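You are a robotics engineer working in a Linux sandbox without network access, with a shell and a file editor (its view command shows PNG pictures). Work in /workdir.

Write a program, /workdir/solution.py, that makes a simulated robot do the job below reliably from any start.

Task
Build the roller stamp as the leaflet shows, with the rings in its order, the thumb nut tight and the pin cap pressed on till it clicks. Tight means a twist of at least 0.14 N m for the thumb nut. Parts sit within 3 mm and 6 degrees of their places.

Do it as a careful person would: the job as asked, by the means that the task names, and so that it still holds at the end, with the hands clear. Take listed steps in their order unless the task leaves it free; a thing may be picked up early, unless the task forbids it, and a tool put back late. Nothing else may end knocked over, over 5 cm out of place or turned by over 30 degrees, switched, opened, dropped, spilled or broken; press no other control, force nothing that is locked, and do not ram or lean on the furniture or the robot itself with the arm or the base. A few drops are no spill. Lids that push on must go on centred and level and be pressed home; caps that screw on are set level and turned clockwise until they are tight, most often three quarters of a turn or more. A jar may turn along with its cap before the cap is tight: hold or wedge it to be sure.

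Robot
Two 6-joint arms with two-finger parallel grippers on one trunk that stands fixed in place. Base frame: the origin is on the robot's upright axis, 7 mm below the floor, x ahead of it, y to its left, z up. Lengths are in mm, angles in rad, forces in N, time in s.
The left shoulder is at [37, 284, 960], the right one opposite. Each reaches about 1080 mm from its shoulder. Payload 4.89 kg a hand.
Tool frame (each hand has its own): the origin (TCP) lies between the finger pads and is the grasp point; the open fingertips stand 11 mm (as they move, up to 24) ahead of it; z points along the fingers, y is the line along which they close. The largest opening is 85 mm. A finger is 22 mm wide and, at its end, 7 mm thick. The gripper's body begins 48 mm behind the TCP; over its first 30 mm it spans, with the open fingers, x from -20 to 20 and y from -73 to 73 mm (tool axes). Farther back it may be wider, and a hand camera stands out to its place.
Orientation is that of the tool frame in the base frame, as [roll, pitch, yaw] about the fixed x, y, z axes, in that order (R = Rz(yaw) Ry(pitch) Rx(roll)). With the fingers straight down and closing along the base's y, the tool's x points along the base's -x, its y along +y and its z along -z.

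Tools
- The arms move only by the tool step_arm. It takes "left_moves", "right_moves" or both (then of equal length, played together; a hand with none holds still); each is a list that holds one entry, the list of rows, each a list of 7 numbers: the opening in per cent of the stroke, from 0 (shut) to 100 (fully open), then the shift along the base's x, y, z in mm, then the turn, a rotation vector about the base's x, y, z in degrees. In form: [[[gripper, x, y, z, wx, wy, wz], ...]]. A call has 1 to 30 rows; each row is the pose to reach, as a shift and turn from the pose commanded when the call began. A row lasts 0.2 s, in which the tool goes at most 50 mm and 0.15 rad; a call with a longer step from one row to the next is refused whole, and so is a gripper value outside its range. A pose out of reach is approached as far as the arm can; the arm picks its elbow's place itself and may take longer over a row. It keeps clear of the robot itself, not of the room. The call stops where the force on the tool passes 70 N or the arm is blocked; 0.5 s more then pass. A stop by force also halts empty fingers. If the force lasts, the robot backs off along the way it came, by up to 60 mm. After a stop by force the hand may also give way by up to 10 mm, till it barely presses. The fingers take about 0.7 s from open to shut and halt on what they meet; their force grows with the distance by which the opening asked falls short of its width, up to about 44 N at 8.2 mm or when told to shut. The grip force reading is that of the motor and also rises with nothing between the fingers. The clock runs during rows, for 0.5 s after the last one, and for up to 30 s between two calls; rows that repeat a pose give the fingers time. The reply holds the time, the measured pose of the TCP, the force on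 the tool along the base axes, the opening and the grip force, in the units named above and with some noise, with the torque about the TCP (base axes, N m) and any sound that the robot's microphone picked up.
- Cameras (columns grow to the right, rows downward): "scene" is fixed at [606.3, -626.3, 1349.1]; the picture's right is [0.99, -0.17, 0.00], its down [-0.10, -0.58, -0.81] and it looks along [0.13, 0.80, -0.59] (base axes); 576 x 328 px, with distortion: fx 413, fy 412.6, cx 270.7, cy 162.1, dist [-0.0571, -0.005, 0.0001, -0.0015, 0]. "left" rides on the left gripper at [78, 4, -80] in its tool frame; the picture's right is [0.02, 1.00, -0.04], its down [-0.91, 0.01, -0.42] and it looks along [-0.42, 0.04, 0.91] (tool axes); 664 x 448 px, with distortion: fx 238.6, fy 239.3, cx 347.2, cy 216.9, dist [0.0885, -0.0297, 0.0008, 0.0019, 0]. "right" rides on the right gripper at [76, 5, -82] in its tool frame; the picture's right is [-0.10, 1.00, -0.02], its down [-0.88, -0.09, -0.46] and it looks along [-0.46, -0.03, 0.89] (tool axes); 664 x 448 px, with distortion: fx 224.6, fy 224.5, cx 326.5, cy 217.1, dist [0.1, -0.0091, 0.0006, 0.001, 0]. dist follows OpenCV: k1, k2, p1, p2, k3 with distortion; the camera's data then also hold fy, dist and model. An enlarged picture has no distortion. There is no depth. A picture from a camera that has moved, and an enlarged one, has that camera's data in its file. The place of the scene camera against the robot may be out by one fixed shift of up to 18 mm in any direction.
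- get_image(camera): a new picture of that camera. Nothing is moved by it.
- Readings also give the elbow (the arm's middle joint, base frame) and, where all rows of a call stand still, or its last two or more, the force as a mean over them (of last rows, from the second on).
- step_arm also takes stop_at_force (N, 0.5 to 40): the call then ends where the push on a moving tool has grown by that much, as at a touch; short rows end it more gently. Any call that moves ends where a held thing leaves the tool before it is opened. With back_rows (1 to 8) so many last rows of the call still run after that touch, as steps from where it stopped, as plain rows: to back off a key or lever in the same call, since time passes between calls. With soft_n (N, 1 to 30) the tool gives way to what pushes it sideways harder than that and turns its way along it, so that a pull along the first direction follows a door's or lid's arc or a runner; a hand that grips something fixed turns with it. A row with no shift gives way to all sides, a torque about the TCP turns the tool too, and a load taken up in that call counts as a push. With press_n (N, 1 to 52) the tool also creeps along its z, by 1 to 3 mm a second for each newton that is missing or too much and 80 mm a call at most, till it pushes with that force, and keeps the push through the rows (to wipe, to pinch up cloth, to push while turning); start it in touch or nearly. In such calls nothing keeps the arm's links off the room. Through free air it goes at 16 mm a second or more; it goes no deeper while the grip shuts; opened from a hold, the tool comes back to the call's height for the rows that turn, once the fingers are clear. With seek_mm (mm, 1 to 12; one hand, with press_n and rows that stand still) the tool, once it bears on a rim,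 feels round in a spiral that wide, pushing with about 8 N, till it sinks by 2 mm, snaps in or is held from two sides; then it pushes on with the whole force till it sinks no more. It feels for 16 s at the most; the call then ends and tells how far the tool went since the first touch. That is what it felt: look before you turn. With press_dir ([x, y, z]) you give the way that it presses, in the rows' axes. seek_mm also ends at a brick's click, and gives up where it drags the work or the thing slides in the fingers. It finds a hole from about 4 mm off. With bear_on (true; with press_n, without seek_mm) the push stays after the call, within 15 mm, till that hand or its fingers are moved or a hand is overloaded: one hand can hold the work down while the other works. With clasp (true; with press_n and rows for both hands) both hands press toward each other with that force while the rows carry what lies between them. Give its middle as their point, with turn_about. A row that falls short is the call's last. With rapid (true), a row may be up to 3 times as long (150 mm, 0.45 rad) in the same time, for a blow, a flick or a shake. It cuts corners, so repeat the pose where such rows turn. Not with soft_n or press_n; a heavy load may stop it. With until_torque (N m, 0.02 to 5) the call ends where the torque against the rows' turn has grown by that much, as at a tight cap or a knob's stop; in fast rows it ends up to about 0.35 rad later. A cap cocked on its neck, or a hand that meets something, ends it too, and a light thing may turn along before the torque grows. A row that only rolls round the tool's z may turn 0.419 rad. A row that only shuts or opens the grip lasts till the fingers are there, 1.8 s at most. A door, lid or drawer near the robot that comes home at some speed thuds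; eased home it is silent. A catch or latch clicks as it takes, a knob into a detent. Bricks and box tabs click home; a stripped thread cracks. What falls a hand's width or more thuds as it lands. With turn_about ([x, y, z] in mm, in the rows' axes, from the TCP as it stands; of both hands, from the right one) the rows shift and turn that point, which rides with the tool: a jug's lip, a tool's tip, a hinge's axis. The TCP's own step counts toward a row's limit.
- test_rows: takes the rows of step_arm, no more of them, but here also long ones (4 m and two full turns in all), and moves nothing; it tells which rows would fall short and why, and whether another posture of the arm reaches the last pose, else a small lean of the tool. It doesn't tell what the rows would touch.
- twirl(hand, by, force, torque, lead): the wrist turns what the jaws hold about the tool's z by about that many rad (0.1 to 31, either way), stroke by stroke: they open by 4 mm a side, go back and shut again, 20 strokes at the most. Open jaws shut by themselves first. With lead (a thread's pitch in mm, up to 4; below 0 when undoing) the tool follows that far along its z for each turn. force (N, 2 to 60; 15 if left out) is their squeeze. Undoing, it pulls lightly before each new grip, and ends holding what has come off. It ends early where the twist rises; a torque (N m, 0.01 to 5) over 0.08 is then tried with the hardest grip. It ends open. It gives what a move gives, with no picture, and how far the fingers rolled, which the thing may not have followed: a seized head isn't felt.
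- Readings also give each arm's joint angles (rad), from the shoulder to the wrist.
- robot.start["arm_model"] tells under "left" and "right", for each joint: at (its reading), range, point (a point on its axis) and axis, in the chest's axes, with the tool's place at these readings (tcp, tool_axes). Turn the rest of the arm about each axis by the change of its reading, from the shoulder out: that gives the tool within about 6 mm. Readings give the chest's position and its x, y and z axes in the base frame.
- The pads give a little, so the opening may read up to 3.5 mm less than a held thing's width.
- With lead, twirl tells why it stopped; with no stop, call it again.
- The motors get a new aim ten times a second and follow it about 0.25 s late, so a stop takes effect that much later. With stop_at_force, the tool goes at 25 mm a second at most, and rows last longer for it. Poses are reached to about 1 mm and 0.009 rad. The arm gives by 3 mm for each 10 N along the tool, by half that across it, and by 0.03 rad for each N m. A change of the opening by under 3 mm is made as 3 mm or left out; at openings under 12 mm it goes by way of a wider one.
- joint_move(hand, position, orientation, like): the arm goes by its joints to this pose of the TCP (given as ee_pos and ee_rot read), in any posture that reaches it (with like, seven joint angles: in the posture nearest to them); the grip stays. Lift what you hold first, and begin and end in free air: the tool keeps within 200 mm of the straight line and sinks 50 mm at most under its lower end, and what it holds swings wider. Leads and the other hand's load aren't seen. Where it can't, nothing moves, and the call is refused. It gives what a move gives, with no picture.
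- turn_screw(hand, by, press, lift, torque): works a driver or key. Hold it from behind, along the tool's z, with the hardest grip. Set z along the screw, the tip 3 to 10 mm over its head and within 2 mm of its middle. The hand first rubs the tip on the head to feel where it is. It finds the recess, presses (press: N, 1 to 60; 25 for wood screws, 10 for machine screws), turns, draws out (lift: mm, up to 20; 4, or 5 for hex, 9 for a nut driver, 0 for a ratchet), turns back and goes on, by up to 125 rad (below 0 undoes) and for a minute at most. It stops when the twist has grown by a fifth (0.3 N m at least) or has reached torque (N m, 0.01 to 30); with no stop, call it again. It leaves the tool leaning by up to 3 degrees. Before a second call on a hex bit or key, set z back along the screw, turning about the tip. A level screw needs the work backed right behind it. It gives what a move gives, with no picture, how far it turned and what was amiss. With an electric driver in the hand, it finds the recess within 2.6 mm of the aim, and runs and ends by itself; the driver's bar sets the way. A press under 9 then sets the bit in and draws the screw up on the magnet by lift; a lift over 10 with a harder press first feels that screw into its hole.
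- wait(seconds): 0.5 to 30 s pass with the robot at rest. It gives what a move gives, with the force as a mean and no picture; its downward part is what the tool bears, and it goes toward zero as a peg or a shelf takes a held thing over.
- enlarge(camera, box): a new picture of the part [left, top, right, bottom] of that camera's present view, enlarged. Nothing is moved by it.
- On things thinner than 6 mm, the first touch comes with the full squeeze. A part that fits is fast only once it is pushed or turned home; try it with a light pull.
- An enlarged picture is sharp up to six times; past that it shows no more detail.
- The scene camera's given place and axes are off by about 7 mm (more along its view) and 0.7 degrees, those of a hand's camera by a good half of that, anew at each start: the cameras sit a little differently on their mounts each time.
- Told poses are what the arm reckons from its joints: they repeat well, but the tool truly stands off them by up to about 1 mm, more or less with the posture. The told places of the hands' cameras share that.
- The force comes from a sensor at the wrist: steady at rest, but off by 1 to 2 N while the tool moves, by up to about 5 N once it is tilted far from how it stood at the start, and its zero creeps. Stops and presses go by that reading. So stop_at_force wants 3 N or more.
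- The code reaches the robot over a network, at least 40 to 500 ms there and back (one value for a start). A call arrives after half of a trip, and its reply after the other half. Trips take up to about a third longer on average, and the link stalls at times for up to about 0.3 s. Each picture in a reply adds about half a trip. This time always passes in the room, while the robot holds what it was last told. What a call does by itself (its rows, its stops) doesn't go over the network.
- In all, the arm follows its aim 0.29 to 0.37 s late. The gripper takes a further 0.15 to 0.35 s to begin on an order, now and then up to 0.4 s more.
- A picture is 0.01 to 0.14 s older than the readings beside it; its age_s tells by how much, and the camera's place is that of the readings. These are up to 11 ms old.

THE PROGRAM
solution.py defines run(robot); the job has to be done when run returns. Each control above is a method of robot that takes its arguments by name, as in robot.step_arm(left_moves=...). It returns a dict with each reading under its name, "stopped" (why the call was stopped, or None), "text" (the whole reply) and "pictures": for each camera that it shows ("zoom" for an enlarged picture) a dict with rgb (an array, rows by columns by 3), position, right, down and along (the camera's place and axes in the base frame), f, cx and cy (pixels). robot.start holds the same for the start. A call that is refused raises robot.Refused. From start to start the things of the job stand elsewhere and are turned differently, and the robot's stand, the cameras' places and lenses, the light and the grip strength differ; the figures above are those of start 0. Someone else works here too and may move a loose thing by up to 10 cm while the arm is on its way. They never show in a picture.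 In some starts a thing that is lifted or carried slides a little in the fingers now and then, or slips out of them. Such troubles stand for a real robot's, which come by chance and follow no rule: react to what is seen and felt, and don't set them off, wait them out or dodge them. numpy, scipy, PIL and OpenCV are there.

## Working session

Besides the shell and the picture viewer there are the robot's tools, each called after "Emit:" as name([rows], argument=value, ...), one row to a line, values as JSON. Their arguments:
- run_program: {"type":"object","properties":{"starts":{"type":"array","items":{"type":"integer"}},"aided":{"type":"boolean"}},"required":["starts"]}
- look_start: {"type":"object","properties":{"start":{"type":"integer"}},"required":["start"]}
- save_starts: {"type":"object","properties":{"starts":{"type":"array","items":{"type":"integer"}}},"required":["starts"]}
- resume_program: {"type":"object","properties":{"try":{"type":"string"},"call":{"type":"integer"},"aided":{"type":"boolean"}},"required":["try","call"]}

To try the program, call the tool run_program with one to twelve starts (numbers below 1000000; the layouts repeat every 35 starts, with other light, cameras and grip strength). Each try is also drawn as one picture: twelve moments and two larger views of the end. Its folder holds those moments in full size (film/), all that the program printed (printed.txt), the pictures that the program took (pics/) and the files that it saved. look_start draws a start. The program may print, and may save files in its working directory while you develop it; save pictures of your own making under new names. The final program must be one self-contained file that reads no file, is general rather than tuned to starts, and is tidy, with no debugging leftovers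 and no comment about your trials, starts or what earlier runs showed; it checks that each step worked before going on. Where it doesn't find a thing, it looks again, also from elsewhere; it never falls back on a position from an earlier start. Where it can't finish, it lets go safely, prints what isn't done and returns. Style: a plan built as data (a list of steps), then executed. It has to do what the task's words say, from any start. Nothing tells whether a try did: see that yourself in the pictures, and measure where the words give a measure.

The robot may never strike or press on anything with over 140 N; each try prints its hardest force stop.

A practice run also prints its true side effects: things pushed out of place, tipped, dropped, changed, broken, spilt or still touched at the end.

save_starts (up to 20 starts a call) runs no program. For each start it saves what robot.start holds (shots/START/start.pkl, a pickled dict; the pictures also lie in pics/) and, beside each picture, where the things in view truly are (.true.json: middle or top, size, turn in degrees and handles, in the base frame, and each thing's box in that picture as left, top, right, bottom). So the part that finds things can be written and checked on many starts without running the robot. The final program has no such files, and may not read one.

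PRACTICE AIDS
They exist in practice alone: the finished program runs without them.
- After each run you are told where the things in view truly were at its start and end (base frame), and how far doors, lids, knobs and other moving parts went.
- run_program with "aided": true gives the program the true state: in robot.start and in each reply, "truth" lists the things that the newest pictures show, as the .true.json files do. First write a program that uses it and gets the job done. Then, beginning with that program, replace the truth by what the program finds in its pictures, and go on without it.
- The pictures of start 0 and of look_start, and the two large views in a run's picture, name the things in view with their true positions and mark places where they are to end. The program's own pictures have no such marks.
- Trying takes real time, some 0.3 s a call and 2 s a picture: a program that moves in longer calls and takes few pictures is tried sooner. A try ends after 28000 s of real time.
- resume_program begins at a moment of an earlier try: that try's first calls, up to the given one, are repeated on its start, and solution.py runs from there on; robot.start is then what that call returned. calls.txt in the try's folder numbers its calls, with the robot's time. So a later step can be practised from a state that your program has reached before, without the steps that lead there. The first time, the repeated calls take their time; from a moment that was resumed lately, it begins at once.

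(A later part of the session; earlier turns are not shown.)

```bash
cd /workdir && cat src/40_shapes* src/45_parts* src/50_fit*
```

```text
# ------------------------------------------------------------------------------------ shapes


def ring_of(radius, z, x=0.0, count=24):
    angles = np.arange(count) * 2 * np.pi / count
    return np.column_stack([x + radius * np.cos(angles), radius * np.sin(angles), np.full(count, z)])


def hexagon(flats, z):
    return ring_of(flats / np.sqrt(3), z, count=6)


def box(xs, ys, zs):
    return np.array(list(itertools.product(xs, ys, zs)), float)


class Shape:
    """A part at its nominal size: convex solids that take up room, and the edges that a camera sees."""

    def __init__(self):
        self.solids, self.planes, self.rods = [], [], []
        self.points, self.tangents = np.zeros((0, 3)), np.zeros((0, 3))

    @property
    def corners(self):
        return np.vstack(self.solids)

    def surface(self):
        """Points all over the solids, about 3 mm apart."""
        points = []
        for a, b, c in np.vstack([solid[ConvexHull(solid).simplices] for solid in self.solids]):
            count = int(np.linalg.norm([a - b, b - c, c - a], axis=1).max() / 3) + 1
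            i, j = np.triu_indices(count + 1)
            points.append(a + np.outer(i / count, b - a) + np.outer(1 - j / count, c - a))
        points = np.vstack([self.corners, *points])
        return points[np.unique(np.round(points / 3), axis=0, return_index=True)[1]]

    def add(self, other, pose):
        """Takes in another shape that stands at this pose."""
        for solid in other.solids:
            self.solid(apply(pose, solid))
        for radius, start, end in other.rods:
            self.rod(radius, apply(pose, start), apply(pose, end))
        return self.edge(apply(pose, other.points), other.tangents @ pose[:3, :3].T)

    def solid(self, *corners):
        self.solids.append(np.vstack(corners))
        self.planes.append(np.unique(ConvexHull(self.solids[-1]).equations.round(5), axis=0))
        return self

    def edge(self, points, tangents):
        self.points = np.vstack([self.points, points])
        self.tangents = np.vstack([self.tangents, unit(np.broadcast_to(tangents, points.shape))])
        return self

    def line(self, start, end):
        start, end = np.array(start, float), np.array(end, float)
        parts = np.linspace(0.12, 0.88, 6 + int(np.linalg.norm(end - start) / 3))[:, None]
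        return self.edge(start + parts * (end - start), end - start)

    def outline(self, corners):
        for start, end in zip(corners, np.roll(corners, 1, axis=0)):
            self.line(start, end)
        return self

    def circle(self, radius, z, x=0.0, arc=(0, 180)):
        points = ring_of(radius, 0, count=24 + int(2 * radius))
        angles = np.abs(heading(points.T))
        points = points[(angles >= arc[0]) & (angles <= arc[1])]
        return self.edge(points + [x, 0, z], np.cross(UP, points))

    def rod(self, radius, start, end):
        self.rods.append((radius, np.array(start, float), np.array(end, float)))
        return self

    def cylinder(self, radius, bottom, top, x=0.0):
        return self.rod(radius, (x, 0, bottom), (x, 0, top)).solid(ring_of(radius, bottom, x), ring_of(radius, top, x))

    def drum(self, radius, bottom, top):
        return self.cylinder(radius, bottom, top).circle(radius, bottom).circle(radius, top)

    def edges(self, eye):
        """Points and tangents of all edges, with the outlines of the round walls as seen from `eye`."""
        points, tangents = [self.points], [self.tangents]
        for radius, start, end in self.rods:
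            length, axis = np.linalg.norm(end - start), unit(end - start)
            away = eye - start - axis * ((eye - start) @ axis)
            near = radius / np.linalg.norm(away)
            middles = start + np.outer(np.linspace(1, length - 1, 2 + int(length / 2)), axis)
            for side in (1, -1) if near < 0.6 else ():
                points.append(middles + near * (near * away + side * np.sqrt(1 - near ** 2) * np.cross(axis, away)))
                tangents.append(np.tile(axis, (len(middles), 1)))
        return np.vstack(points), np.vstack(tangents)

    def hides(self, points, eye, margin):
        """Which of the points lie behind this shape, grown by the margin."""
        hidden = np.zeros(len(points), bool)
        for planes in self.planes:
            outside = points @ planes[:, :3].T + planes[:, 3] - margin
            rate = (eye - points) @ planes[:, :3].T
            rate[np.abs(rate) < 1e-9] = 1e-9
            enter = np.where(rate < 0, -outside / rate, 0).max(1)
            leave = np.where(rate > 0, -outside / rate, 1).min(1)
            hidden |= enter < leave
        return hidden


@dataclass
class Thing:
    """A shape of some size at some pose."""
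    shape: Shape
    pose: np.ndarray
    scale: float = 1.0

    @property
    def position(self):
        return self.pose[:3, 3]

    @property
    def corners(self):
        return self.world(self.shape.corners)

    @property
    def surface(self):
        return self.world(self.shape.surface)

    @property
    def yaw(self):
        return heading(self.pose[:3, 0])

    @property
    def middle(self):
        return self.world((self.shape.corners.min(0) + self.shape.corners.max(0)) / 2)

    @property
    def tilt(self):
        return np.degrees(np.arccos(np.clip(self.pose[2, 2], -1, 1)))

    def at(self, pose):
        return replace(self, pose=pose)

    def world(self, points):
        return apply(self.pose, np.asarray(points, float) * self.scale)

    def local(self, points):
        return apply(inverse(self.pose), points) / self.scale

    def hides(self, points, eye, margin):
        return self.shape.hides(self.local(points), self.local(eye), margin)


@functools.cache
def gripper_shape(opening):
    """Fingers, links and palm, in the tool frame."""
    shape, tip, gap = Shape(), fingertip(opening), opening / 2
    for side in np.array([[1, 1, 1], [1, -1, 1]]):
        shape.solid(side * box((-11, 11), (gap, gap + 7), (tip - 38, tip - 8)), side * box((-9, 9), (gap, gap + 7), (tip,)))
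        shape.solid(side * box((-7, 7), (gap + 3, gap + 14), (tip - 45, tip - 6)))
        shape.solid(side * box((-19.5, 19.5), (gap + 1, gap + 14), (tip - 50, tip - 37)),
                    side * box((-19.5, 19.5), (6, 19), (-83, -70)))
        shape.solid(side * box((-13.5, 13.5), (gap + 8, gap + 32), (tip - 57, tip - 43)),
                    side * box((-13.5, 13.5), (30, 60 + opening / 9), (-88, -62 - opening / 5)))
    shape.solid(box((-15, 15), (-20, 20), (-48,)), box((-15, 15), (-42, 42), (-66, -95)))
    shape.solid(ring_of(43, -90), ring_of(43, -200))
    return shape.solid(box((-54, -30), (-20, 20), (-117, -78)))


CAMERA_SHAPE = Shape().solid(box((60, 104), (-22, 22), (-116, -78)))


def pads_shape(opening):
    """The sharp edges of the two finger pads that the hand's own camera sees."""
    shape, tip, gap = Shape(), fingertip(opening), opening / 2 + 0.22
    rubber, back, heel, taper = gap + 1.56, gap + 6.64, tip - 37.55, tip - 8
    lines = [((11, rubber, heel), (11, rubber, taper)), ((11, back, heel), (11, back, taper)),
             ((11, rubber, heel), (11, back, heel)), ((8.55, gap, tip), (8.55, back, tip)),
             ((-11, gap, heel), (-11, gap, taper)), ((-8.55, gap, tip), (8.55, gap, tip)),
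             ((-11, gap, heel), (-11, rubber, heel)), ((-11, gap, heel), (11, gap, heel))]
    for side, (start, end) in itertools.product(np.array([[1, 1, 1], [1, -1, 1]]), lines):
        shape.line(side * start, side * end)
    return shape


# --------------------------------------------------------------------------- the kit's parts

AXLE, PIN = 0.0, 37.6  # where the two posts stand along the handle
POST_TOP = {AXLE: 75.0, PIN: 64.5}
PLATE_TOP, FLANGE_TOP, RING_HEIGHT = 7.0, 3.5, 11.0
DISC_SEAT, THREAD_START, NUT_SEAT, CAP_SEAT = 55.5, 70.0, 65.0, 59.0  # heights of these parts' feet on the handle


def handle_shape():
    """The origin lies under the axle; x points from the grip to the pin."""
    shape = Shape().solid(*(ring_of(radius, z, x) for radius, x in ((27, AXLE), (13, PIN)) for z in (0, PLATE_TOP)))
    shape.circle(27, PLATE_TOP, arc=(68, 158)).circle(13, PLATE_TOP, PIN, arc=(0, 68))
    for side in (1, -1):
        outward = spin(side * 68.1)[:, 0]
        shape.line(27 * outward + (AXLE, 0, PLATE_TOP), 13 * outward + (PIN, 0, PLATE_TOP))
        shape.line((-41, 9 * side, PLATE_TOP), (-26, 9 * side, PLATE_TOP))
        shape.rod(4, (-107, 9 * side, 12), (-46, 9 * side, 12))
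    for x, radius, bottom, top in ((AXLE, 4, PLATE_TOP, 63.5), (AXLE, 3, 65, 74), (PIN, 3, PLATE_TOP, 63.5)):
        shape.cylinder(radius, bottom, top, x).circle(radius, top, x)
    for x, top in POST_TOP.items():
        shape.solid(ring_of(3, top - 1, x), ring_of(2, top, x)).circle(2, top, x)
    rounding = 4 * unit(box((-1, 0, 1), (-1, 0, 1), (-1, 0, 1)))
    shape.solid(*(corner + rounding for corner in box((-108, -45), (-9, 9), (4, 12))))
    return shape.rod(4, (-108, -8, 12), (-108, 8, 12)).solid(box((-42, -20), (-9, 9), (0, PLATE_TOP)))


def hub_shape():
    shape = Shape().drum(20, 0.2, FLANGE_TOP - 0.2).solid(hexagon(18, FLANGE_TOP), hexagon(18, 46), ring_of(7, 48))
    for foot, head in zip(hexagon(18, FLANGE_TOP), hexagon(18, 46)):
        shape.line(foot, head - 10 * UP).line(head - 10 * UP, head)
    return shape.outline(hexagon(18, 46)).circle(4.3, 48)


def ring_shape():
    return Shape().drum(24, 0, RING_HEIGHT).outline(hexagon(18.6, RING_HEIGHT)).outline(hexagon(18.6, 0))


def disc_shape():
    return Shape().drum(20, 0.3, 7.7)


def nut_shape():
    return Shape().drum(12.8, 4.1, 13.7).circle(3.35, 14).drum(7, 0, 4.1).circle(3.35, 0)


def roller_shape():
    return Shape().drum(12, 3.2, 46.9).drum(7, 46.9, 49.8).drum(7, 0.2, 3.2)


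def cap_shape():
    return Shape().drum(7.5, 0, 11.7).solid(ring_of(7.5, 11.7), ring_of(4, 13.5)).circle(4, 0)


@dataclass(frozen=True)
class Kind:
    """What has to be known of a part to find and to hold it."""
    shape: Shape
    colour: str
    width: float  # between the pads
    hold: tuple  # the point by which it is held
    depth: float  # how far the fingertips reach past that point
    facets: tuple = tuple(range(0, 360, 15))  # directions in which the pads may close on it
    period: float = 0.0  # the turn after which it looks the same, 0 for a round part
    tilts: tuple = (0, 90)  # of its axis, in the ways in which it can rest on the table


RING_COLOURS = ("red", "blue", "yellow", "green")
KINDS = {
    "handle": Kind(handle_shape(), "grey", 26, (-58, 0, 8), 5, facets=(90, 270), period=360, tilts=(0,)),
    **{colour + " ring": Kind(ring_shape(), colour, 48.8, (0, 0, 5.5), 2, facets=tuple(range(10, 360, 20)), period=60)
       for colour in RING_COLOURS},
    "hub": Kind(hub_shape(), "white", 18, (0, 0, 33), 8, facets=tuple(range(30, 360, 60)), period=60, tilts=(0, 104)),
    "side disc": Kind(disc_shape(), "white", 40, (0, 0, 4), 2),
    "ink roller": Kind(roller_shape(), "dark", 24, (0, 0, 35), 7),
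    "thumb nut": Kind(nut_shape(), "yellow", 25.6, (0, 0, 9), 5, tilts=(0, 90, 180)),
    "pin cap": Kind(cap_shape(), "dark", 15, (0, 0, 7), 4.5, tilts=(0, 90, 180)),
}


# ------------------------------------------------------------------ fitting shapes to pictures

CLEAR_EDGE = 4.0  # grey levels a pixel


@dataclass
class Edges:
    """Points on a thing's visible edges (in its own frame), their pixels in a view and the normals there."""
    view: View
    points: np.ndarray
    pixels: np.ndarray
    normals: np.ndarray
    weights: np.ndarray = None

    def misfit(self, thing):
        return np.sum((self.view.project(thing.world(self.points)) - self.pixels) * self.normals, axis=1)


def expected_edges(view, thing, others=()):
    points, tangents = thing.shape.edges(thing.local(view.eye))
    world = thing.world(points)
    pixels = view.project(world)
    along = unit(view.project(thing.world(points + 0.1 * tangents)) - pixels)
    seen = view.lens.covers(pixels, 4) & ~thing.hides(world, view.eye, -0.15)
    for other in (*others, view.gripper, *view.held) if thing.shape.solids else ():
        seen &= ~other.hides(world, view.eye, 0.8)
    return Edges(view, points[seen], pixels[seen], along[seen][:, ::-1] * [1, -1])


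def edge_strength(edges, reach):
    """For each point, how sharply the colour changes along its normal, out to `reach` pixels either way."""
    offsets = np.arange(-reach - 1, reach + 1.25, 0.5)
    across = edges.pixels[:, None] + offsets[:, None] * edges.normals[:, None]
    along = (edges.normals[:, ::-1] * [1, -1])[:, None]
    profile = np.mean([sample(edges.view.rgb, across + step * along) for step in (-1.5, 0, 1.5)], axis=0)
    return offsets[2:-2], np.linalg.norm(profile[:, 4:] - profile[:, :-4], axis=2) / 2


def found_edges(view, thing, reach, others=()):
    """Moves each expected edge point to the picture's nearest strong edge within `reach` pixels."""
    edges = expected_edges(view, thing, others)
    if not len(edges.points):
        return replace(edges, weights=np.zeros(0))
    offsets, strength = edge_strength(edges, np.ceil(reach))
    before, here, after = strength[:, :-2], strength[:, 1:-1], strength[:, 2:]
    appeal = np.sqrt(here) * ((here >= before) & (here > after)) * np.exp(-(offsets[1:-1] / reach) ** 2)
    best = np.arange(len(here)), appeal.argmax(1)
    bend = np.maximum(2 * here[best] - before[best] - after[best], 1e-6)
    offset = offsets[1:-1][best[1]] + np.clip(0.25 * (after[best] - before[best]) / bend, -0.5, 0.5)
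    weights = np.clip((here[best] - 1.0) / CLEAR_EDGE, 0, 1) * (appeal[best] > 0)
    return replace(edges, pixels=edges.pixels + offset[:, None] * edges.normals, weights=weights)


def softened(misfit, width):
    """Residuals whose squares grow only slowly beyond the width, so that stray edges count little."""
    return np.sign(misfit) * width * np.sqrt(np.log1p((misfit / width) ** 2))


def refine(views, thing, slack, others=(), reach=2.0):
    """Fits a thing's pose to the views; `slack` says how far its place, turn and size (per cent) may be out."""
    slack = np.asarray(slack, float)
    free = np.flatnonzero(slack)

    def changed(values):
        change = np.zeros(7)
        change[free] = values
        return Thing(thing.shape, nudged(thing.pose, change), thing.scale * (1 + change[6] / 100))

    def residuals(values, matches, width):
        moved = changed(values)
        misfits = [softened(edges.misfit(moved), width) * edges.weights / 2 for edges in matches]
        return np.concatenate([*misfits, values / slack[free]])

    values = np.zeros(len(free))
    for stage in reach * np.array([1, 0.6, 0.35, 0.2, 0.1]):
        reaches = [max(stage * view.pixels_per_mm(thing.position), 2.5) for view in views]
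        matches = [found_edges(view, changed(values), pixels, others) for view, pixels in zip(views, reaches)]
        values = least_squares(residuals, values, args=(matches, np.mean(reaches) / 4), max_nfev=12).x
    return changed(values)


def support(views, thing, others=()):
    """The share of the thing's expected edges that the views do show."""
    matches = [found_edges(view, thing, 4.0, others) for view in views]
    hits = [edges.weights * (np.abs(edges.misfit(thing)) < 1.0 + 0.15 * edges.view.pixels_per_mm(thing.position))
            for edges in matches]
    return np.concatenate(hits).sum() / max(sum(map(len, hits)), 30)


def best_fit(view, starts, slack, others=(), reach=2.0):
    """Fits a thing from each of several starts; gives the best fit and its support."""
    fits = [refine([view], start, slack, others, reach) for start in starts]
    return max(((fit, support([view], fit, others)) for fit in fits), key=lambda entry: entry[1])


class EdgeDirections:
    """A view's edges, shrunk and softened, for trying a shape in many places at once."""

    def __init__(self, view, shrink=1.0):
        self.shrink = min(shrink, 1.0)
        small = cv2.resize(view.rgb, None, fx=self.shrink, fy=self.shrink, interpolation=cv2.INTER_AREA)
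        small = cv2.GaussianBlur(small, (0, 0), 0.8)
        dx, dy = (cv2.Sobel(small, cv2.CV_32F, *order, scale=1 / 8) for order in ((1, 0), (0, 1)))
        power = (dx * dx + dy * dy).sum(2) + CLEAR_EDGE ** 2
        self.doubled = np.pad(((dx + 1j * dy) ** 2).sum(2) / power, 1)

    def agreement(self, pixels, normals):
        """Near 1 where the view has an edge with that normal, 0 where it has none, -1 where it has one across."""
        cells = np.clip((pixels + 0.5) * self.shrink + 1, 0, np.array(self.doubled.shape[::-1]) - 1).astype(int)
        return (self.doubled[cells[..., 1], cells[..., 0]] * (normals[..., 0] - 1j * normals[..., 1]) ** 2).real


def search(view, thing, radius, yaws=(0,), others=()):
    """The level shift (within the radius) and the turn that best lay the thing's edges on the view's."""
    density = view.pixels_per_mm(thing.position)
    directions = EdgeDirections(view, min(2.0, 40 / radius) / density)
    steps = np.arange(-radius * density, radius * density, 1 / directions.shrink)
    shifts = np.stack(np.meshgrid(steps, steps), -1).reshape(-1, 2)
    best_score, best = -np.inf, thing
    for yaw in yaws:
        turned = thing.at(thing.pose @ pose_of(axes=spin(yaw)))
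        edges = expected_edges(view, turned, others)
        if len(edges.points) < 10:
            continue
        score = directions.agreement(edges.pixels + shifts[:, None], edges.normals).mean(1)
        if score.max() > best_score:
            middle = turned.world(edges.points.mean(0))
            found = view.on_level(view.project(middle) + shifts[score.argmax()], middle[2])[0]
            best_score, best = score.max(), turned.at(shifted(turned.pose, found - middle))
    return best


def calibrate(hand):
    """Finds how the camera truly sits on the hand, from where it sees the open finger pads."""
    hand.correction = np.eye(4)
    shape = pads_shape(hand.opening)
    margins = box((-9, 9), (-9, 9), (0,))
    views = [hand.look_at(apply(hand.pose, (half[:, None] + margins).reshape(-1, 3))) for half in np.split(shape.points, 2)]
    for view in views:
        view.rgb = 255 * (view.rgb / 255) ** 0.6
        view.told, view.tool = views[0].told, views[0].tool
    told = Thing(shape, views[0].tool)
    shifts = box(*[np.arange(-14, 14.1, 0.7)] * 3)
    shifts = shifts[np.linalg.norm(shifts, axis=1) < 16]
    score = 0
    for view in views:
        edges, directions = expected_edges(view, told), EdgeDirections(view, 2.0 / view.pixels_per_mm(told.position))
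        for point, normal in zip(told.world(edges.points), edges.normals):
            score = score + directions.agreement(view.project(point + shifts), normal)
    fits = [refine(views, told.at(shifted(told.pose, shift)), (8, 8, 8, 1, 1, 1), reach=0.8)
            for shift in shifts[np.argsort(-score)[:5]]]
    seen = max(fits, key=lambda fit: support(views, fit))
    quality = support(views, seen)
    hand.correction = inverse(views[0].told) @ told.pose @ inverse(seen.pose) @ views[0].told
    return quality
```

```bash
cd /workdir && cat src/60_survey* src/65_leaflet* src/70_room*
```

```text
# ------------------------------------------------------------------------- surveying the table

CELL = 3.0
GRID_X, GRID_Y = np.arange(420, 1200, CELL), np.arange(-600, 600, CELL)
GRID = np.stack(np.meshgrid(GRID_X, GRID_Y, [0.0], indexing="ij"), -1)[:, :, 0]
LEVELS = np.arange(0.0, 260.0, 6.0)


def cells_of(points):
    """Grid indices of points; those beyond the grid get its nearest cell."""
    cells = np.round((points[..., :2] - GRID[0, 0, :2]) / CELL).astype(int)
    return np.clip(cells[..., 0], 0, len(GRID_X) - 1), np.clip(cells[..., 1], 0, len(GRID_Y) - 1)


def tints(rgb):
    """Lightness, redness and blueness, as logarithms: shade and colour cast only add to them."""
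    logs = np.log(rgb + 6)
    return np.stack([logs.mean(-1), logs[..., 0] - logs[..., 1], logs[..., 2] - logs[..., 1]], -1)


def sort_colours(view):
    """Sorts a view's pixels by colour, measured against the table top: the commonest green in it."""
    shades = tints(view.rgb)
    fingers = view.silhouette([view.gripper], 4)
    pool = shades[::3, ::3][~fingers[::3, ::3]]
    pool = pool[pool[:, 1] < np.percentile(pool[:, 1], 12) + 0.06]
    light, red, blue = np.moveaxis(shades - np.median(pool, axis=0), -1, 0)
    grey = (red > 0.05) & (red < 0.38) & (blue > -0.04) & (blue < 0.4) & (2 * red + blue > 0.22)
    view.colours = {
        "open": ~fingers,
        "table": (np.abs(red) < 0.1) & (np.abs(blue) < 0.14) & (np.abs(2 * red + blue) < 0.17) & (light > -1),
        "red": (red > 0.62) & (blue > 0.1 - red),
        "blue": (blue > 0.3) & (blue - red > 0.42),
        "yellow": (blue < -0.33) & (red > 0.05) & (red < 0.3 - blue / 2),
        "green": (red < -0.09) & (red + blue < -0.22),
        "white": grey & (light > -0.15),
        "grey": grey & (light < 0.45),
        "dark": grey & (light < 0.1),
    }
    view.colours["mixed"] = ~view.colours["table"]
    view.colours = {name: mask & ~fingers for name, mask in view.colours.items()}
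    return view


def marked(view, mask, points):
    """Which of the points the view shows on a marked pixel."""
    pixels = view.project(points)
    column, row = np.moveaxis(np.clip(np.round(pixels), 0, view.lens.size - 1).astype(int), -1, 0)
    return mask[row, column] & view.lens.covers(pixels)


def colour_slice(views, colour, z):
    """For each cell, the share of the views that show this colour at that height."""
    votes = sum(marked(view, view.colours[colour], GRID + z * UP) * 1.0 for view in views)
    voters = sum(marked(view, view.colours["open"], GRID + z * UP) * 1.0 for view in views)
    return votes / np.maximum(voters, 2)


def rough_table_height(views):
    """The height at which the views best agree on where the bare top is."""
    heights = min(view.eye[2] for view in views) - np.arange(200, 550, 3.0)

    def agreement(z):
        points = GRID[::2, ::2] + z * UP
        shared = np.all([marked(view, view.colours["open"], points) for view in views], axis=0)
        maps = [marked(view, view.colours["table"], points).astype(np.float32) for view in views]
        details = [bare - cv2.GaussianBlur(bare, (0, 0), 2) for bare in maps]
        return sum((one * other)[ndimage.binary_erosion(shared, iterations=3)].sum()
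                   for one, other in itertools.combinations(details, 2))

    return max(heights, key=agreement) - RING_HEIGHT / 2


def likeness(views, thing, colour, others=()):
    """How well the thing's silhouette covers the pixels of its colour around it, and no others."""
    shares = []
    for view in views:
        if not view.lens.covers(view.project(thing.middle), 5):
            continue
        inside = view.silhouette([thing])
        around = view.silhouette([thing], 2 + int(6 * view.pixels_per_mm(thing.position)))
        around &= view.colours["open"] & ~view.silhouette(others, 1)
        if (inside & around).sum() > 0.6 * inside.sum():
            coloured, inside = view.colours[colour][around], inside[around]
            shares.append((coloured & inside).sum() / (coloured | inside).sum())
    return np.median(shares) if shares else 0.0


def resting_poses(kind, scale, tilts):
    """The part in each way in which it may rest with its middle over the origin."""
    for tilt in tilts:
        period = kind.period if tilt in (0, 180) else 360
        for yaw in np.arange(0, max(period, 1), 10):
            thing = Thing(kind.shape, pose_of(axes=spin(yaw) @ turn([tilt, 0, 0])), scale)
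            yield thing.at(shifted(thing.pose, -np.array([*thing.middle[:2], thing.corners[:, 2].min()])))


def footprint(thing, half=36):
    """The cells around the origin that the thing covers, seen from above."""
    mask = np.zeros((2 * half + 1,) * 2, np.uint8)
    for solid in thing.shape.solids:
        cells = np.round(8 * (thing.world(solid)[:, 1::-1] / CELL + half)).astype(np.int32)
        cv2.fillConvexPoly(mask, cv2.convexHull(cells), 1, shift=3)
    return mask > 0


def likely_places(views, kind, table, scale, tilts, count=4):
    """The part where a patch of its colour and outline lies amid bare table."""
    coloured, bare = colour_slice(views, kind.colour, table + 6), colour_slice(views, "table", table)
    things, matches = list(resting_poses(kind, scale, tilts)), []
    for inside in map(footprint, things):
        around = ndimage.binary_dilation(inside, iterations=3) & ~inside
        matches.append(cv2.filter2D(coloured, -1, inside / inside.sum() - around / around.sum())
                       * (cv2.filter2D(bare, -1, around / around.sum()) > 0.3))
    match, which = np.max(matches, axis=0), np.argmax(matches, axis=0)
    peaks = map(tuple, np.argwhere((match == ndimage.maximum_filter(match, 9)) & (match > 0.2)))
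    return [things[which[peak]].at(shifted(things[which[peak]].pose, GRID[peak] + table * UP))
            for peak in sorted(peaks, key=lambda peak: -match[peak])[:count]]


def neighbours(things, spot, radius=200.0):
    return [thing for thing in things if np.linalg.norm(thing.position - spot) < radius]


def sightings(views, kind, table, scale, others=(), tilts=(0,), slack=(5, 5, 1, 0, 0, 10)):
    """Scored matches for a part in the survey's views."""
    scored = []
    for thing in likely_places(views, kind, table, scale, tilts):
        near = neighbours(others, thing.position, 140)
        if likeness(views, thing, kind.colour, near) > 0.25:
            for reach in (7.0, 4.0):
                thing = refine(views, thing, slack, near, reach)
            scored.append((likeness(views, thing, kind.colour, near) * support(views, thing, near), thing))
    return sorted(scored, key=lambda entry: -entry[0])


def overlap(one, other):
    """Whether the middle of either thing lies over or under the other."""
    return any(a.hides((b.middle - 200 * UP)[None], b.middle + 200 * UP, 2.0)[0] for a, b in ((one, other), (other, one)))


def find_parts(views, kinds, level, scale, others=(), fallen=False):
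    """The parts that the views show resting at that level; where two fit one spot, the better match takes it."""
    scored = []
    for name, kind in kinds.items():
        matches = sightings(views, kind, level, scale, others)
        if fallen:
            tumbled = sightings(views, kind, level, scale, others, kind.tilts, slack=(5, 5, 5, 10, 10, 10))
            matches += [(0.85 * score, thing) for score, thing in tumbled]
        scored += [(score, name, thing) for score, thing in matches]
    found = {}
    for score, name, thing in sorted(scored, key=lambda entry: -entry[0]):
        if score > 0.25 and name not in found and not any(overlap(thing, other) for other in (*others, *found.values())):
            found[name] = thing
    return found


def clutter_heights(views, table, things):
    """How high everything but these things may rise in each cell, and which cells lie on the table.

    A point is empty if some view shows the bare top behind it.
    """
    bare = []
    for view in views:
        labels, _ = ndimage.label(ndimage.binary_opening(view.colours["table"]))
        broad = (labels > 0) & (np.bincount(labels.ravel())[labels] > 1500)
        bare.append(broad | (view.silhouette(things, 3) & view.colours["open"]))
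    heights = np.full(GRID.shape[:2], LEVELS[-1])
    for level in LEVELS[:24]:
        open_cells = heights > level
        points = GRID[open_cells] + (table + level) * UP
        empty = np.any([marked(view, mask, points) for view, mask in zip(views, bare)], axis=0)
        heights[open_cells] = np.where(empty, level, LEVELS[-1])
    heights = ndimage.grey_opening(ndimage.grey_closing(heights, size=5), size=2)
    labels, _ = ndimage.label(heights == 0)
    top = labels == 1 + np.bincount(labels.ravel(), minlength=2)[1:].argmax()
    hull = cv2.fillConvexPoly(np.zeros(top.shape, np.uint8), cv2.convexHull(np.argwhere(top)[:, ::-1]), 1) > 0
    heights = np.minimum(heights, np.maximum(102, 2.5 * CELL * ndimage.distance_transform_edt(~top)))
    heights[np.cumsum(ndimage.binary_erosion(hull, iterations=2, border_value=1), axis=0) == 0] = 0
    return heights, hull


# ------------------------------------------------------------------------- reading the leaflet


def printed_spots(views, colour, table):
    """The place and breadth of each patch of this colour that two views show well above the table."""
    patches = []
    for view in views:
        _, _, stats, middles = cv2.connectedComponentsWithStats(view.colours[colour].astype(np.uint8))
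        patches.append([(view.rays(middle)[0], area) for middle, area in zip(middles[1:], stats[1:, 4]) if area > 15])
    spots, eyes = [], np.array([view.eye for view in views])
    for (ray, area), (other_ray, other_area) in itertools.product(*patches):
        depths = np.linalg.lstsq(np.column_stack([ray, -other_ray]), eyes[1] - eyes[0], rcond=None)[0]
        ends = eyes + depths[:, None] * [ray, other_ray]
        point = ends.mean(0)
        breadths = np.sqrt([area, other_area]) / [view.pixels_per_mm(point) for view in views]
        if depths.min() > 100 and np.linalg.norm(ends[0] - ends[1]) < 8 and point[2] > table + 60:
            spots.append((point, breadths.min()))
    return sorted(spots, key=lambda spot: -spot[1])[:6]


def ring_order(views, table):
    """The rings' colours from the first to the last, or None.

    The leaflet has four panels a row, so the rings' panels, 3 to 6, end its first row and begin its second.
    """
    spots = {colour: printed_spots(views, colour, table) for colour in RING_COLOURS}
    best_breadth, best = 0.0, None
    for order in itertools.permutations(RING_COLOURS):
        for chosen in itertools.product(*(spots[colour] for colour in order)):
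            (third, fourth, fifth, sixth), breadths = zip(*chosen)
            across = fourth - third
            pitch = np.linalg.norm(across)
            if min(breadths) <= best_breadth or np.linalg.norm(sixth - fifth - across) > 0.15 * pitch:
                continue
            down = sixth + across - third
            if (across[1] < -0.8 * pitch and down[2] < -0.5 * pitch and np.linalg.norm(down) < 1.3 * pitch
                    and abs(down @ across) < 0.25 * pitch ** 2):
                best_breadth, best = min(breadths), order
    return best


# ---------------------------------------------------------------------- room to grip and to move

HOVER = 55.0  # above a grasp or a seat, for looking
OPEN_BY, EASE_BY, SQUEEZE = 20.0, 8.0, 9.0  # openings against a part's width: to take it, to let go, to hold it


class Terrain:
    """How high things rise over the table, as they are and grown by wider and wider margins."""

    def __init__(self, clutter, table, things):
        heights = clutter + table
        for thing in things:
            points = thing.surface
            np.maximum.at(heights, cells_of(points), points[:, 2])
        self.layers = np.array([ndimage.maximum_filter(heights, size) for size in (1, 3, 5, 9)])

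    def depths(self, points):
        """How deep the points sink into each layer."""
        return np.maximum((self.layers[(slice(None), *cells_of(points))] - points[:, 2]).max(1), 0)

    def crowding(self, points):
        """0 for points that are well clear, up to about 100 for points inside something."""
        return np.tanh(self.depths(points) / 15) @ (60, 25, 10, 5)


def tool_directions(kind, thing, tilts):
    """The tool's axes with which the pads close level on the part."""
    for facet in kind.facets:
        closing = thing.pose[:3, :3] @ spin(facet)[:, 0]
        if abs(closing[2]) <= np.sin(np.pi / len(kind.facets)):
            yield from (tool_axes(heading(closing) - 90, tilt) for tilt in tilts)


def grasp_on(kind, thing, axes, final_up):
    """The tool's pose on a part: as deep as lets the fingertips clear its foot, both as it lies and as it is to lie.

    `final_up` is the direction in the part's frame that is to point up.
    """
    hold, local_axes = np.array(kind.hold, float), thing.pose[:3, :3].T @ axes

    def depth(offset):
        limits = [kind.depth * thing.scale]
        for up in (thing.pose[2, :3], final_up):
            sideways, _, forward = up @ local_axes
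            height = (hold @ up - (kind.shape.corners @ up).min()) * thing.scale
            limits.append((height - offset * sideways - 9 * abs(sideways) - 1.8) / max(-forward, 0.1))
        return min(limits)

    offset = max((0, -4, 4), key=lambda offset: depth(offset) - 0.1 * abs(offset))
    point = (offset, 0, fingertip(kind.width * thing.scale) - depth(offset))
    return pose_of(thing.world(hold) - axes @ point, axes)


def awkwardness(terrain, hand, pose, opening):
    """What speaks against putting the hand at this pose; infinite where it can't be done."""
    lean = np.linalg.norm(swing(-UP, pose[:3, 2]))
    if lean > 65 or abs(pose[2, 1]) > 0.1 or not hand.reaches(pose, shifted(pose, 100 * UP)):
        return np.inf
    stretch, roll = hand.posture(pose)
    return terrain.crowding(hand.bulk(pose, opening)) + lean / 8 + abs(roll) / 50 + max(stretch - 700, 0) / 40


@dataclass
class Transfer:
    hand: Hand
    grasp: np.ndarray  # the tool's pose where it takes the part
    release: np.ndarray  # and where it lets go
    final_up: np.ndarray


def best_transfer(terrain, hands, kind, thing, targets, tilts=(0,), worst=60.0):
    """The easiest way to take a part to one of the targets, or None; each target comes with a cost, cheapest first."""
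    best, options = None, None
    for cost, target in targets:
        if options is None:
            grasps = [grasp_on(kind, thing, axes, target[2, :3]) for axes in tool_directions(kind, thing, tilts)]
            options = [(awkwardness(terrain, hand, grasp, kind.width * thing.scale + OPEN_BY), hand, grasp)
                       for hand in hands for grasp in grasps]
            options.sort(key=lambda option: option[0])
        if cost + options[0][0] >= worst:
            break
        for taking, hand, grasp in options:
            if cost + taking >= worst:
                break
            release = target @ inverse(thing.pose) @ grasp
            leaving = awkwardness(terrain, hand, release, kind.width * thing.scale + EASE_BY)
            if cost + taking + leaving < worst:
                worst, best = cost + taking + leaving, Transfer(hand, grasp, release, target[2, :3])
    return best
```

```bash
cd /workdir && cat src/80_bench* src/82_handling*
```

```text
# ------------------------------------------------------------------------------- the workbench

SEEN = 0.5  # the share of its edges that has to show for a part to count as seen


def surroundings(points, margin):
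    return (np.reshape(points, (-1, 1, 3)) + margin * box((-1, 1), (-1, 1), (0,))).reshape(-1, 3)


class Bench:
    """Both hands, and what is known of the table and the parts."""

    def __init__(self, robot):
        self.hands = [Hand(robot, side) for side in ("left", "right")]
        self.kinds = dict(KINDS)  # the handle's grows with what is put on it
        self.loose = {}  # name: thing; a part that is neither here nor mounted is in a hand or astray
        self.mounted = {}  # name: pose on the handle
        self.unsure = set()  # parts that may have fallen over
        self.taken = None  # the name of the part last taken, and the tool's pose then
        self.order = None  # the rings' colours
        self.table, self.scale, self.clutter, self.top = None, 1.0, None, None
        self.rounds = collections.Counter()

    def others(self, *names):
        return [thing for name, thing in self.loose.items() if name not in names]

    def terrain(self, *without):
        return Terrain(self.clutter, self.table, self.others(*without))

    def width(self, name):
        return KINDS[name].width * self.scale

    def partner(self, hand):
        return next(other for other in self.hands if other is not hand)

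    def nearest_hand(self, point):
        return min(self.hands, key=lambda hand: np.linalg.norm(hand.pose[:3, 3] - point))

    def on_handle(self, name):
        """The bare handle or a part on it."""
        return Thing(KINDS[name].shape, self.loose["handle"].pose @ self.mounted.get(name, np.eye(4)), self.scale)

    def stamp_without(self, name):
        return [self.on_handle(other) for other in ("handle", *self.mounted) if other != name]

    def note_mounted(self, name, post, height, yaw):
        handle, shape = self.loose["handle"], handle_shape()
        self.mounted[name] = pose_of(self.scale * np.array([post, 0, height]), spin(yaw - handle.yaw))
        for other, pose in self.mounted.items():
            shape.add(KINDS[other].shape, pose_of(pose[:3, 3] / self.scale, pose[:3, :3]))
        self.kinds["handle"] = replace(KINDS["handle"], shape=shape, colour="mixed")
        self.loose["handle"] = replace(handle, shape=shape)

    def aside(self, purpose):
        """A shift that is different each time that one looks again for the same purpose."""
        count = self.rounds[purpose]
        self.rounds[purpose] += 1
        return 35 * (count > 0) * spin(130 * count)[:, 0]


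# getting about


def park(hand):
    """Takes a hand up and to its own side."""
    goal = pose_of(hand.shoulder + (480, -30 * hand.sign, 70), tool_axes())
    hand.move(at_height(hand.pose, max(hand.pose[2, 3], goal[2, 3] - 130)), within=10.0)
    hand.move(goal, within=10.0)


def travel(bench, hand, goal):
    """Goes over whatever stands in the way, with the other hand out of it."""
    park(bench.partner(hand))
    terrain, height = bench.terrain(), max(hand.pose[2, 3], goal[2, 3])
    for pose in [hand.pose, *hand.way(goal, stride=10.0)]:
        points = hand.bulk(pose, hand.opening)
        if hand.load:
            points = np.vstack([points, apply(pose, hand.load.surface)])
        height += terrain.depths(points + (height - pose[2, 3] - 12) * UP)[-1]
    for pose in (at_height(hand.pose, height), at_height(goal, height), goal):
        hand.move(pose)


# looking over the table


def look_from(hand, place, tilt=0.0):
    """A view from a place on the left, or from its mirror image for the right hand."""
    hand.move(pose_of(place * (1, hand.sign, 1), tool_axes(0, tilt)), within=10.0)
    return sort_colours(hand.look())


def overview(bench):
    views, places = [], [(660, 290, 210), (815, 230, 210), (730, 50, 210)] + bench.aside("overview") + bench.table * UP
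    for hand in bench.hands:
        park(bench.partner(hand))
        park(hand)
        hand.set_grip(STROKE)
        views += [look_from(hand, place) for place in places]
    return views


def take_stock(bench, views, fallen=False):
    """Finds the loose parts and maps what else stands on the table."""
    known = bench.loose
    bench.loose = {name: thing for name, thing in known.items() if name == "handle"}
    for raised in (0, 10, 22, 34, 46, 60) if fallen else (0,):
        kinds = {name: kind for name, kind in bench.kinds.items() if name not in {*bench.mounted, *bench.loose}}
        for name, thing in find_parts(views, kinds, bench.table + raised, bench.scale, bench.others(), fallen).items():
            stayed = name in known and np.linalg.norm(known[name].middle - thing.middle) < 4
            bench.loose[name] = known[name] if stayed else thing
            if fallen and not stayed:
                bench.unsure.add(name)
    bench.clutter, bench.top = clutter_heights(views, bench.table, bench.others())


def survey_table(bench):
    """Sets up the cameras, and finds the table's height, the kit's size and the parts."""
    views, aside = [], bench.aside("table")
    for hand in bench.hands:
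        hand.set_grip(STROKE)
        views.append(look_from(hand, (680, 200, hand.shoulder[2] + 80) + aside))
        if calibrate(hand) < 0.75:
            raise Setback(f"the {hand.side} camera does not show its fingers clearly")
    bench.table = rough_table_height(views)
    views = overview(bench)
    rings = [thing for colour in RING_COLOURS for score, thing in
             sightings(views, KINDS[colour + " ring"], bench.table, 1.0, slack=(5, 5, 15, 0, 0, 10, 10))[:1] if score > 0.4]
    if len(rings) < 2:
        raise Setback("the rings are not to be seen")
    bench.table, bench.scale = np.median([(ring.position[2], ring.scale) for ring in rings], axis=0)
    take_stock(bench, views)


def read_leaflet(bench):
    views, place = [], (750, 80, bench.table + 320) + bench.aside("leaflet")
    for hand in reversed(bench.hands):
        park(bench.partner(hand))
        views.append(look_from(hand, place, tilt=48))
        park(hand)
    bench.order = ring_order(views, bench.table)
    if not bench.order:
        raise Setback("the leaflet can't be read")


def find(bench, name):
    """Where a part is; one that has gone astray is looked for."""
    if name not in bench.loose:
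        take_stock(bench, overview(bench), fallen=True)
    if name not in bench.loose:
        raise Setback(f"the {name} is not to be seen")
    return bench.loose[name]


# looking from close by


def resting_pose(view, kind, thing, others):
    """Tries a part that may have fallen over in each way in which it can rest."""
    spot, fits = np.append(thing.middle[:2], thing.corners[:, 2].min()), []
    groups = [[pose.at(shifted(pose.pose, spot)) for pose in resting_poses(kind, thing.scale, (tilt,))] for tilt in kind.tilts]
    for group in (*groups, [thing]):
        starts = sorted((search(view, start, 6.0, others=others) for start in group),
                        key=lambda start: -support([view], start, others))
        fit, shown = best_fit(view, starts[:6], (3, 3, 2, 1, 1, 5), others)
        fits.append(((shown - SEEN) * np.sqrt(len(expected_edges(view, fit, others).points)), fit))
    return max(fits, key=lambda entry: entry[0])[1]


def look_closely(bench, hand, name, radius=12.0):
    """Brings a loose part's pose up to date from where the hand is."""
    thing, kind = bench.loose[name], bench.kinds[name]
    others = neighbours(bench.others(name), thing.position)
    view = hand.look_at(surroundings(thing.corners, radius))
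    if name == "handle":
        thing = thing.at(pose_of((*thing.position[:2], bench.table), spin(thing.yaw)))
    elif name in bench.unsure:
        thing = resting_pose(view, kind, thing, others)
    span = {0: 0, 60: 30, 360: 10}[kind.period]
    starts = [thing, search(view, thing, radius, np.arange(-span, span + 1, 2), others)]
    thing, shown = best_fit(view, starts, (3, 3, 0.7, 0, 0, 5), others)
    expected = bench.loose.pop(name)
    if shown < SEEN * (0.8 if name == "handle" else 1):
        raise Setback(f"the {name} is no longer where it was")
    bench.loose[name] = thing
    bench.unsure.discard(name)
    if np.linalg.norm(swing(expected.pose[:3, 2], thing.pose[:3, 2])) > 8:
        raise Setback(f"the {name} lies otherwise than it seemed from afar")


def look_at_mounted(bench, hand, name, points=None, yaws=(0,)):
    """The bare handle or a part on it, as an enlarged picture shows it."""
    thing, others = bench.on_handle(name), bench.stamp_without(name)
    view = hand.look_at(surroundings(thing.corners if points is None else thing.world(points), 6))
    thing, shown = best_fit(view, [thing, search(view, thing, 2.0, yaws, others)], (1, 1, 0.5, 0, 0, 3), others, reach=1.0)
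    if shown < 0.6 * SEEN:
        raise Setback(f"the {name} does not show clearly")
    return thing


def look_at_load(hand):
    """Brings the pose of the part in the fingers up to date, for it may have slid."""
    thing = hand.load
    view = hand.look_at(surroundings(apply(hand.pose, thing.corners), 8)).in_tool_frame()
    starts = [thing.at(shifted(thing.pose, slide)) for slide in box((0, -3, 3), (0,), (-3, 0, 3, 6))]
    thing, shown = best_fit(view, starts, (2, 0.3, 2, 0, 2, 2), reach=1.5)
    if shown < SEEN:
        raise Setback("the part does not sit properly in the fingers")
    hand.load = thing


# ------------------------------------------------------------------------------ handling parts

EASY_REACH = 835.0  # from the shoulder, with the fingers straight down
TILTS = (0, -10, 10, -20, 20, -30, 30, -40, 40, -50, -60)


def pick_up(bench, name, transfer):
    hand, kind = transfer.hand, bench.kinds[name]
    closing = transfer.grasp[:3, 1]
    tilt = -swing(-UP, transfer.grasp[:3, 2]) @ closing

    def grasp():
        axes = max(tool_directions(kind, bench.loose[name], [tilt]), key=lambda axes: axes[:, 1] @ closing)
        return grasp_on(kind, bench.loose[name], axes, transfer.final_up)

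    travel(bench, hand, shifted(transfer.grasp, HOVER * UP))
    hand.set_grip(bench.width(name) + OPEN_BY)
    look_closely(bench, hand, name)
    hand.move(shifted(grasp(), HOVER * UP), within=1.0)
    if hand.lower(hand.pose[2, 3] - grasp()[2, 3], force=5):
        del bench.loose[name]
        raise Setback(f"something is in the way of taking the {name}")
    look_closely(bench, hand, name, radius=8.0)
    hand.move(grasp(), FINE)
    hand.set_grip(bench.width(name) - SQUEEZE)
    thing = bench.loose.pop(name)
    if abs(hand.opening - bench.width(name)) > 4:
        raise Setback(f"the fingers did not close on the {name}")
    thing = thing.at(inverse(hand.pose) @ thing.pose)
    hand.load = thing.at(shifted(thing.pose, (0, -thing.world(kind.hold)[1], 0)))
    hand.clicked, bench.taken = False, (name, hand.pose)


def let_go(hand):
    hand.load = None
    hand.set_grip(hand.opening + EASE_BY)


def put_down(bench, hand, name, release):
    travel(bench, hand, shifted(release, 20 * UP))
    hand.lower(24, force=4, stride=1.0)
    bench.loose[name] = hand.load.at(hand.pose @ hand.load.pose)
    let_go(hand)
    hand.move(shifted(hand.pose, 40 * UP))


def free_places(bench, name, turns, cost):
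    """Poses on the bare table for a part, in each of the turns; they come with their costs, cheapest first."""
    thing, places = bench.loose[name], []
    room = CELL * ndimage.distance_transform_edt((bench.terrain(name).layers[0] < bench.table + 1) & bench.top)
    spots = GRID[::5, ::5][room[::5, ::5] > 20] + bench.table * UP
    for axes in turns:
        turned = thing.at(pose_of(axes=axes))
        gaps = room[cells_of(spots[:, None] + turned.surface[::7])].min(1)
        costs = cost(spots, axes) + 250 / np.clip(gaps, 1, 45) + np.linalg.norm(spots - thing.position, axis=1) / 30
        lift = -turned.corners[:, 2].min() * UP
        places += [(total, pose_of(spot + lift, axes)) for total, spot in zip(costs[gaps > 8], spots[gaps > 8])]
    return sorted(places, key=lambda place: place[0])[:1500]


def relocate(bench, name, places):
    transfer = best_transfer(bench.terrain(name), bench.hands, bench.kinds[name], bench.loose[name], places, TILTS, 200)
    if not transfer:
        del bench.loose[name]
        raise Setback(f"there is no way to take the {name}")
    pick_up(bench, name, transfer)
    put_down(bench, transfer.hand, name, transfer.release)


def lay_ready(bench, name):
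    """Sets a part down free and within easy reach: upright, or on its side if it was upside down."""
    turns = [spin(yaw) for yaw in range(0, 360, 30)]
    if bench.loose[name].tilt > 135:
        across = bench.loose[name].pose[1, :3]
        turns = [axes @ turn(90 * unit(across * (1, 1, 0))) for axes in turns]

    def cost(spots, _):
        return np.maximum(np.min([hand.distance(spots) for hand in bench.hands], axis=0) - EASY_REACH + 30, 0) / 2

    relocate(bench, name, free_places(bench, name, turns, cost))


def brace(bench, handle):
    """The hand that steadies the handle by its grip while the other one turns the nut, and its pose."""
    hand = max(bench.hands, key=lambda hand: -hand.sign * handle.pose[1, 0])
    return hand, grasp_on(replace(KINDS["handle"], hold=(-90, 0, 8)), handle, tool_axes(handle.yaw, 35), UP)


def unhandiness(bench, spots, axes):
    """How far the handle's posts would be out of easy reach, and how far its grip from pointing to one side."""
    posts = [spots + post * bench.scale * axes[:, 0] for post in POST_TOP]
    beyond = np.max([hand.distance(points) for hand in bench.hands for points in posts], axis=0) - EASY_REACH
    return np.maximum(beyond, 0) + 2 * max(abs(abs(heading(axes[:, 0])) - 72) - 28, 0)


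def place_handle(bench):
    """Sees to it that both hands can work on the handle where it lies."""
    handle = find(bench, "handle")
    terrain = bench.terrain(*(name for name in KINDS if name not in ("ink roller", "pin cap")))

    def workable(pose, tolerance):
        return (unhandiness(bench, pose[:3, 3], pose[:3, :3]) < tolerance
                and awkwardness(terrain, *brace(bench, handle.at(pose)), bench.width("handle") + OPEN_BY) < tolerance + 5)

    if not workable(handle.pose, 40 if bench.mounted else 20):
        places = free_places(bench, "handle", [spin(yaw) for yaw in range(0, 360, 10)],
                             lambda spots, axes: unhandiness(bench, spots, axes) + abs(wrap(heading(axes[:, 0]) - handle.yaw)) / 30)
        relocate(bench, "handle", (place for place in places if workable(place[1], 15)))
        look_closely(bench, bench.nearest_hand(bench.loose["handle"].position), "handle")
```

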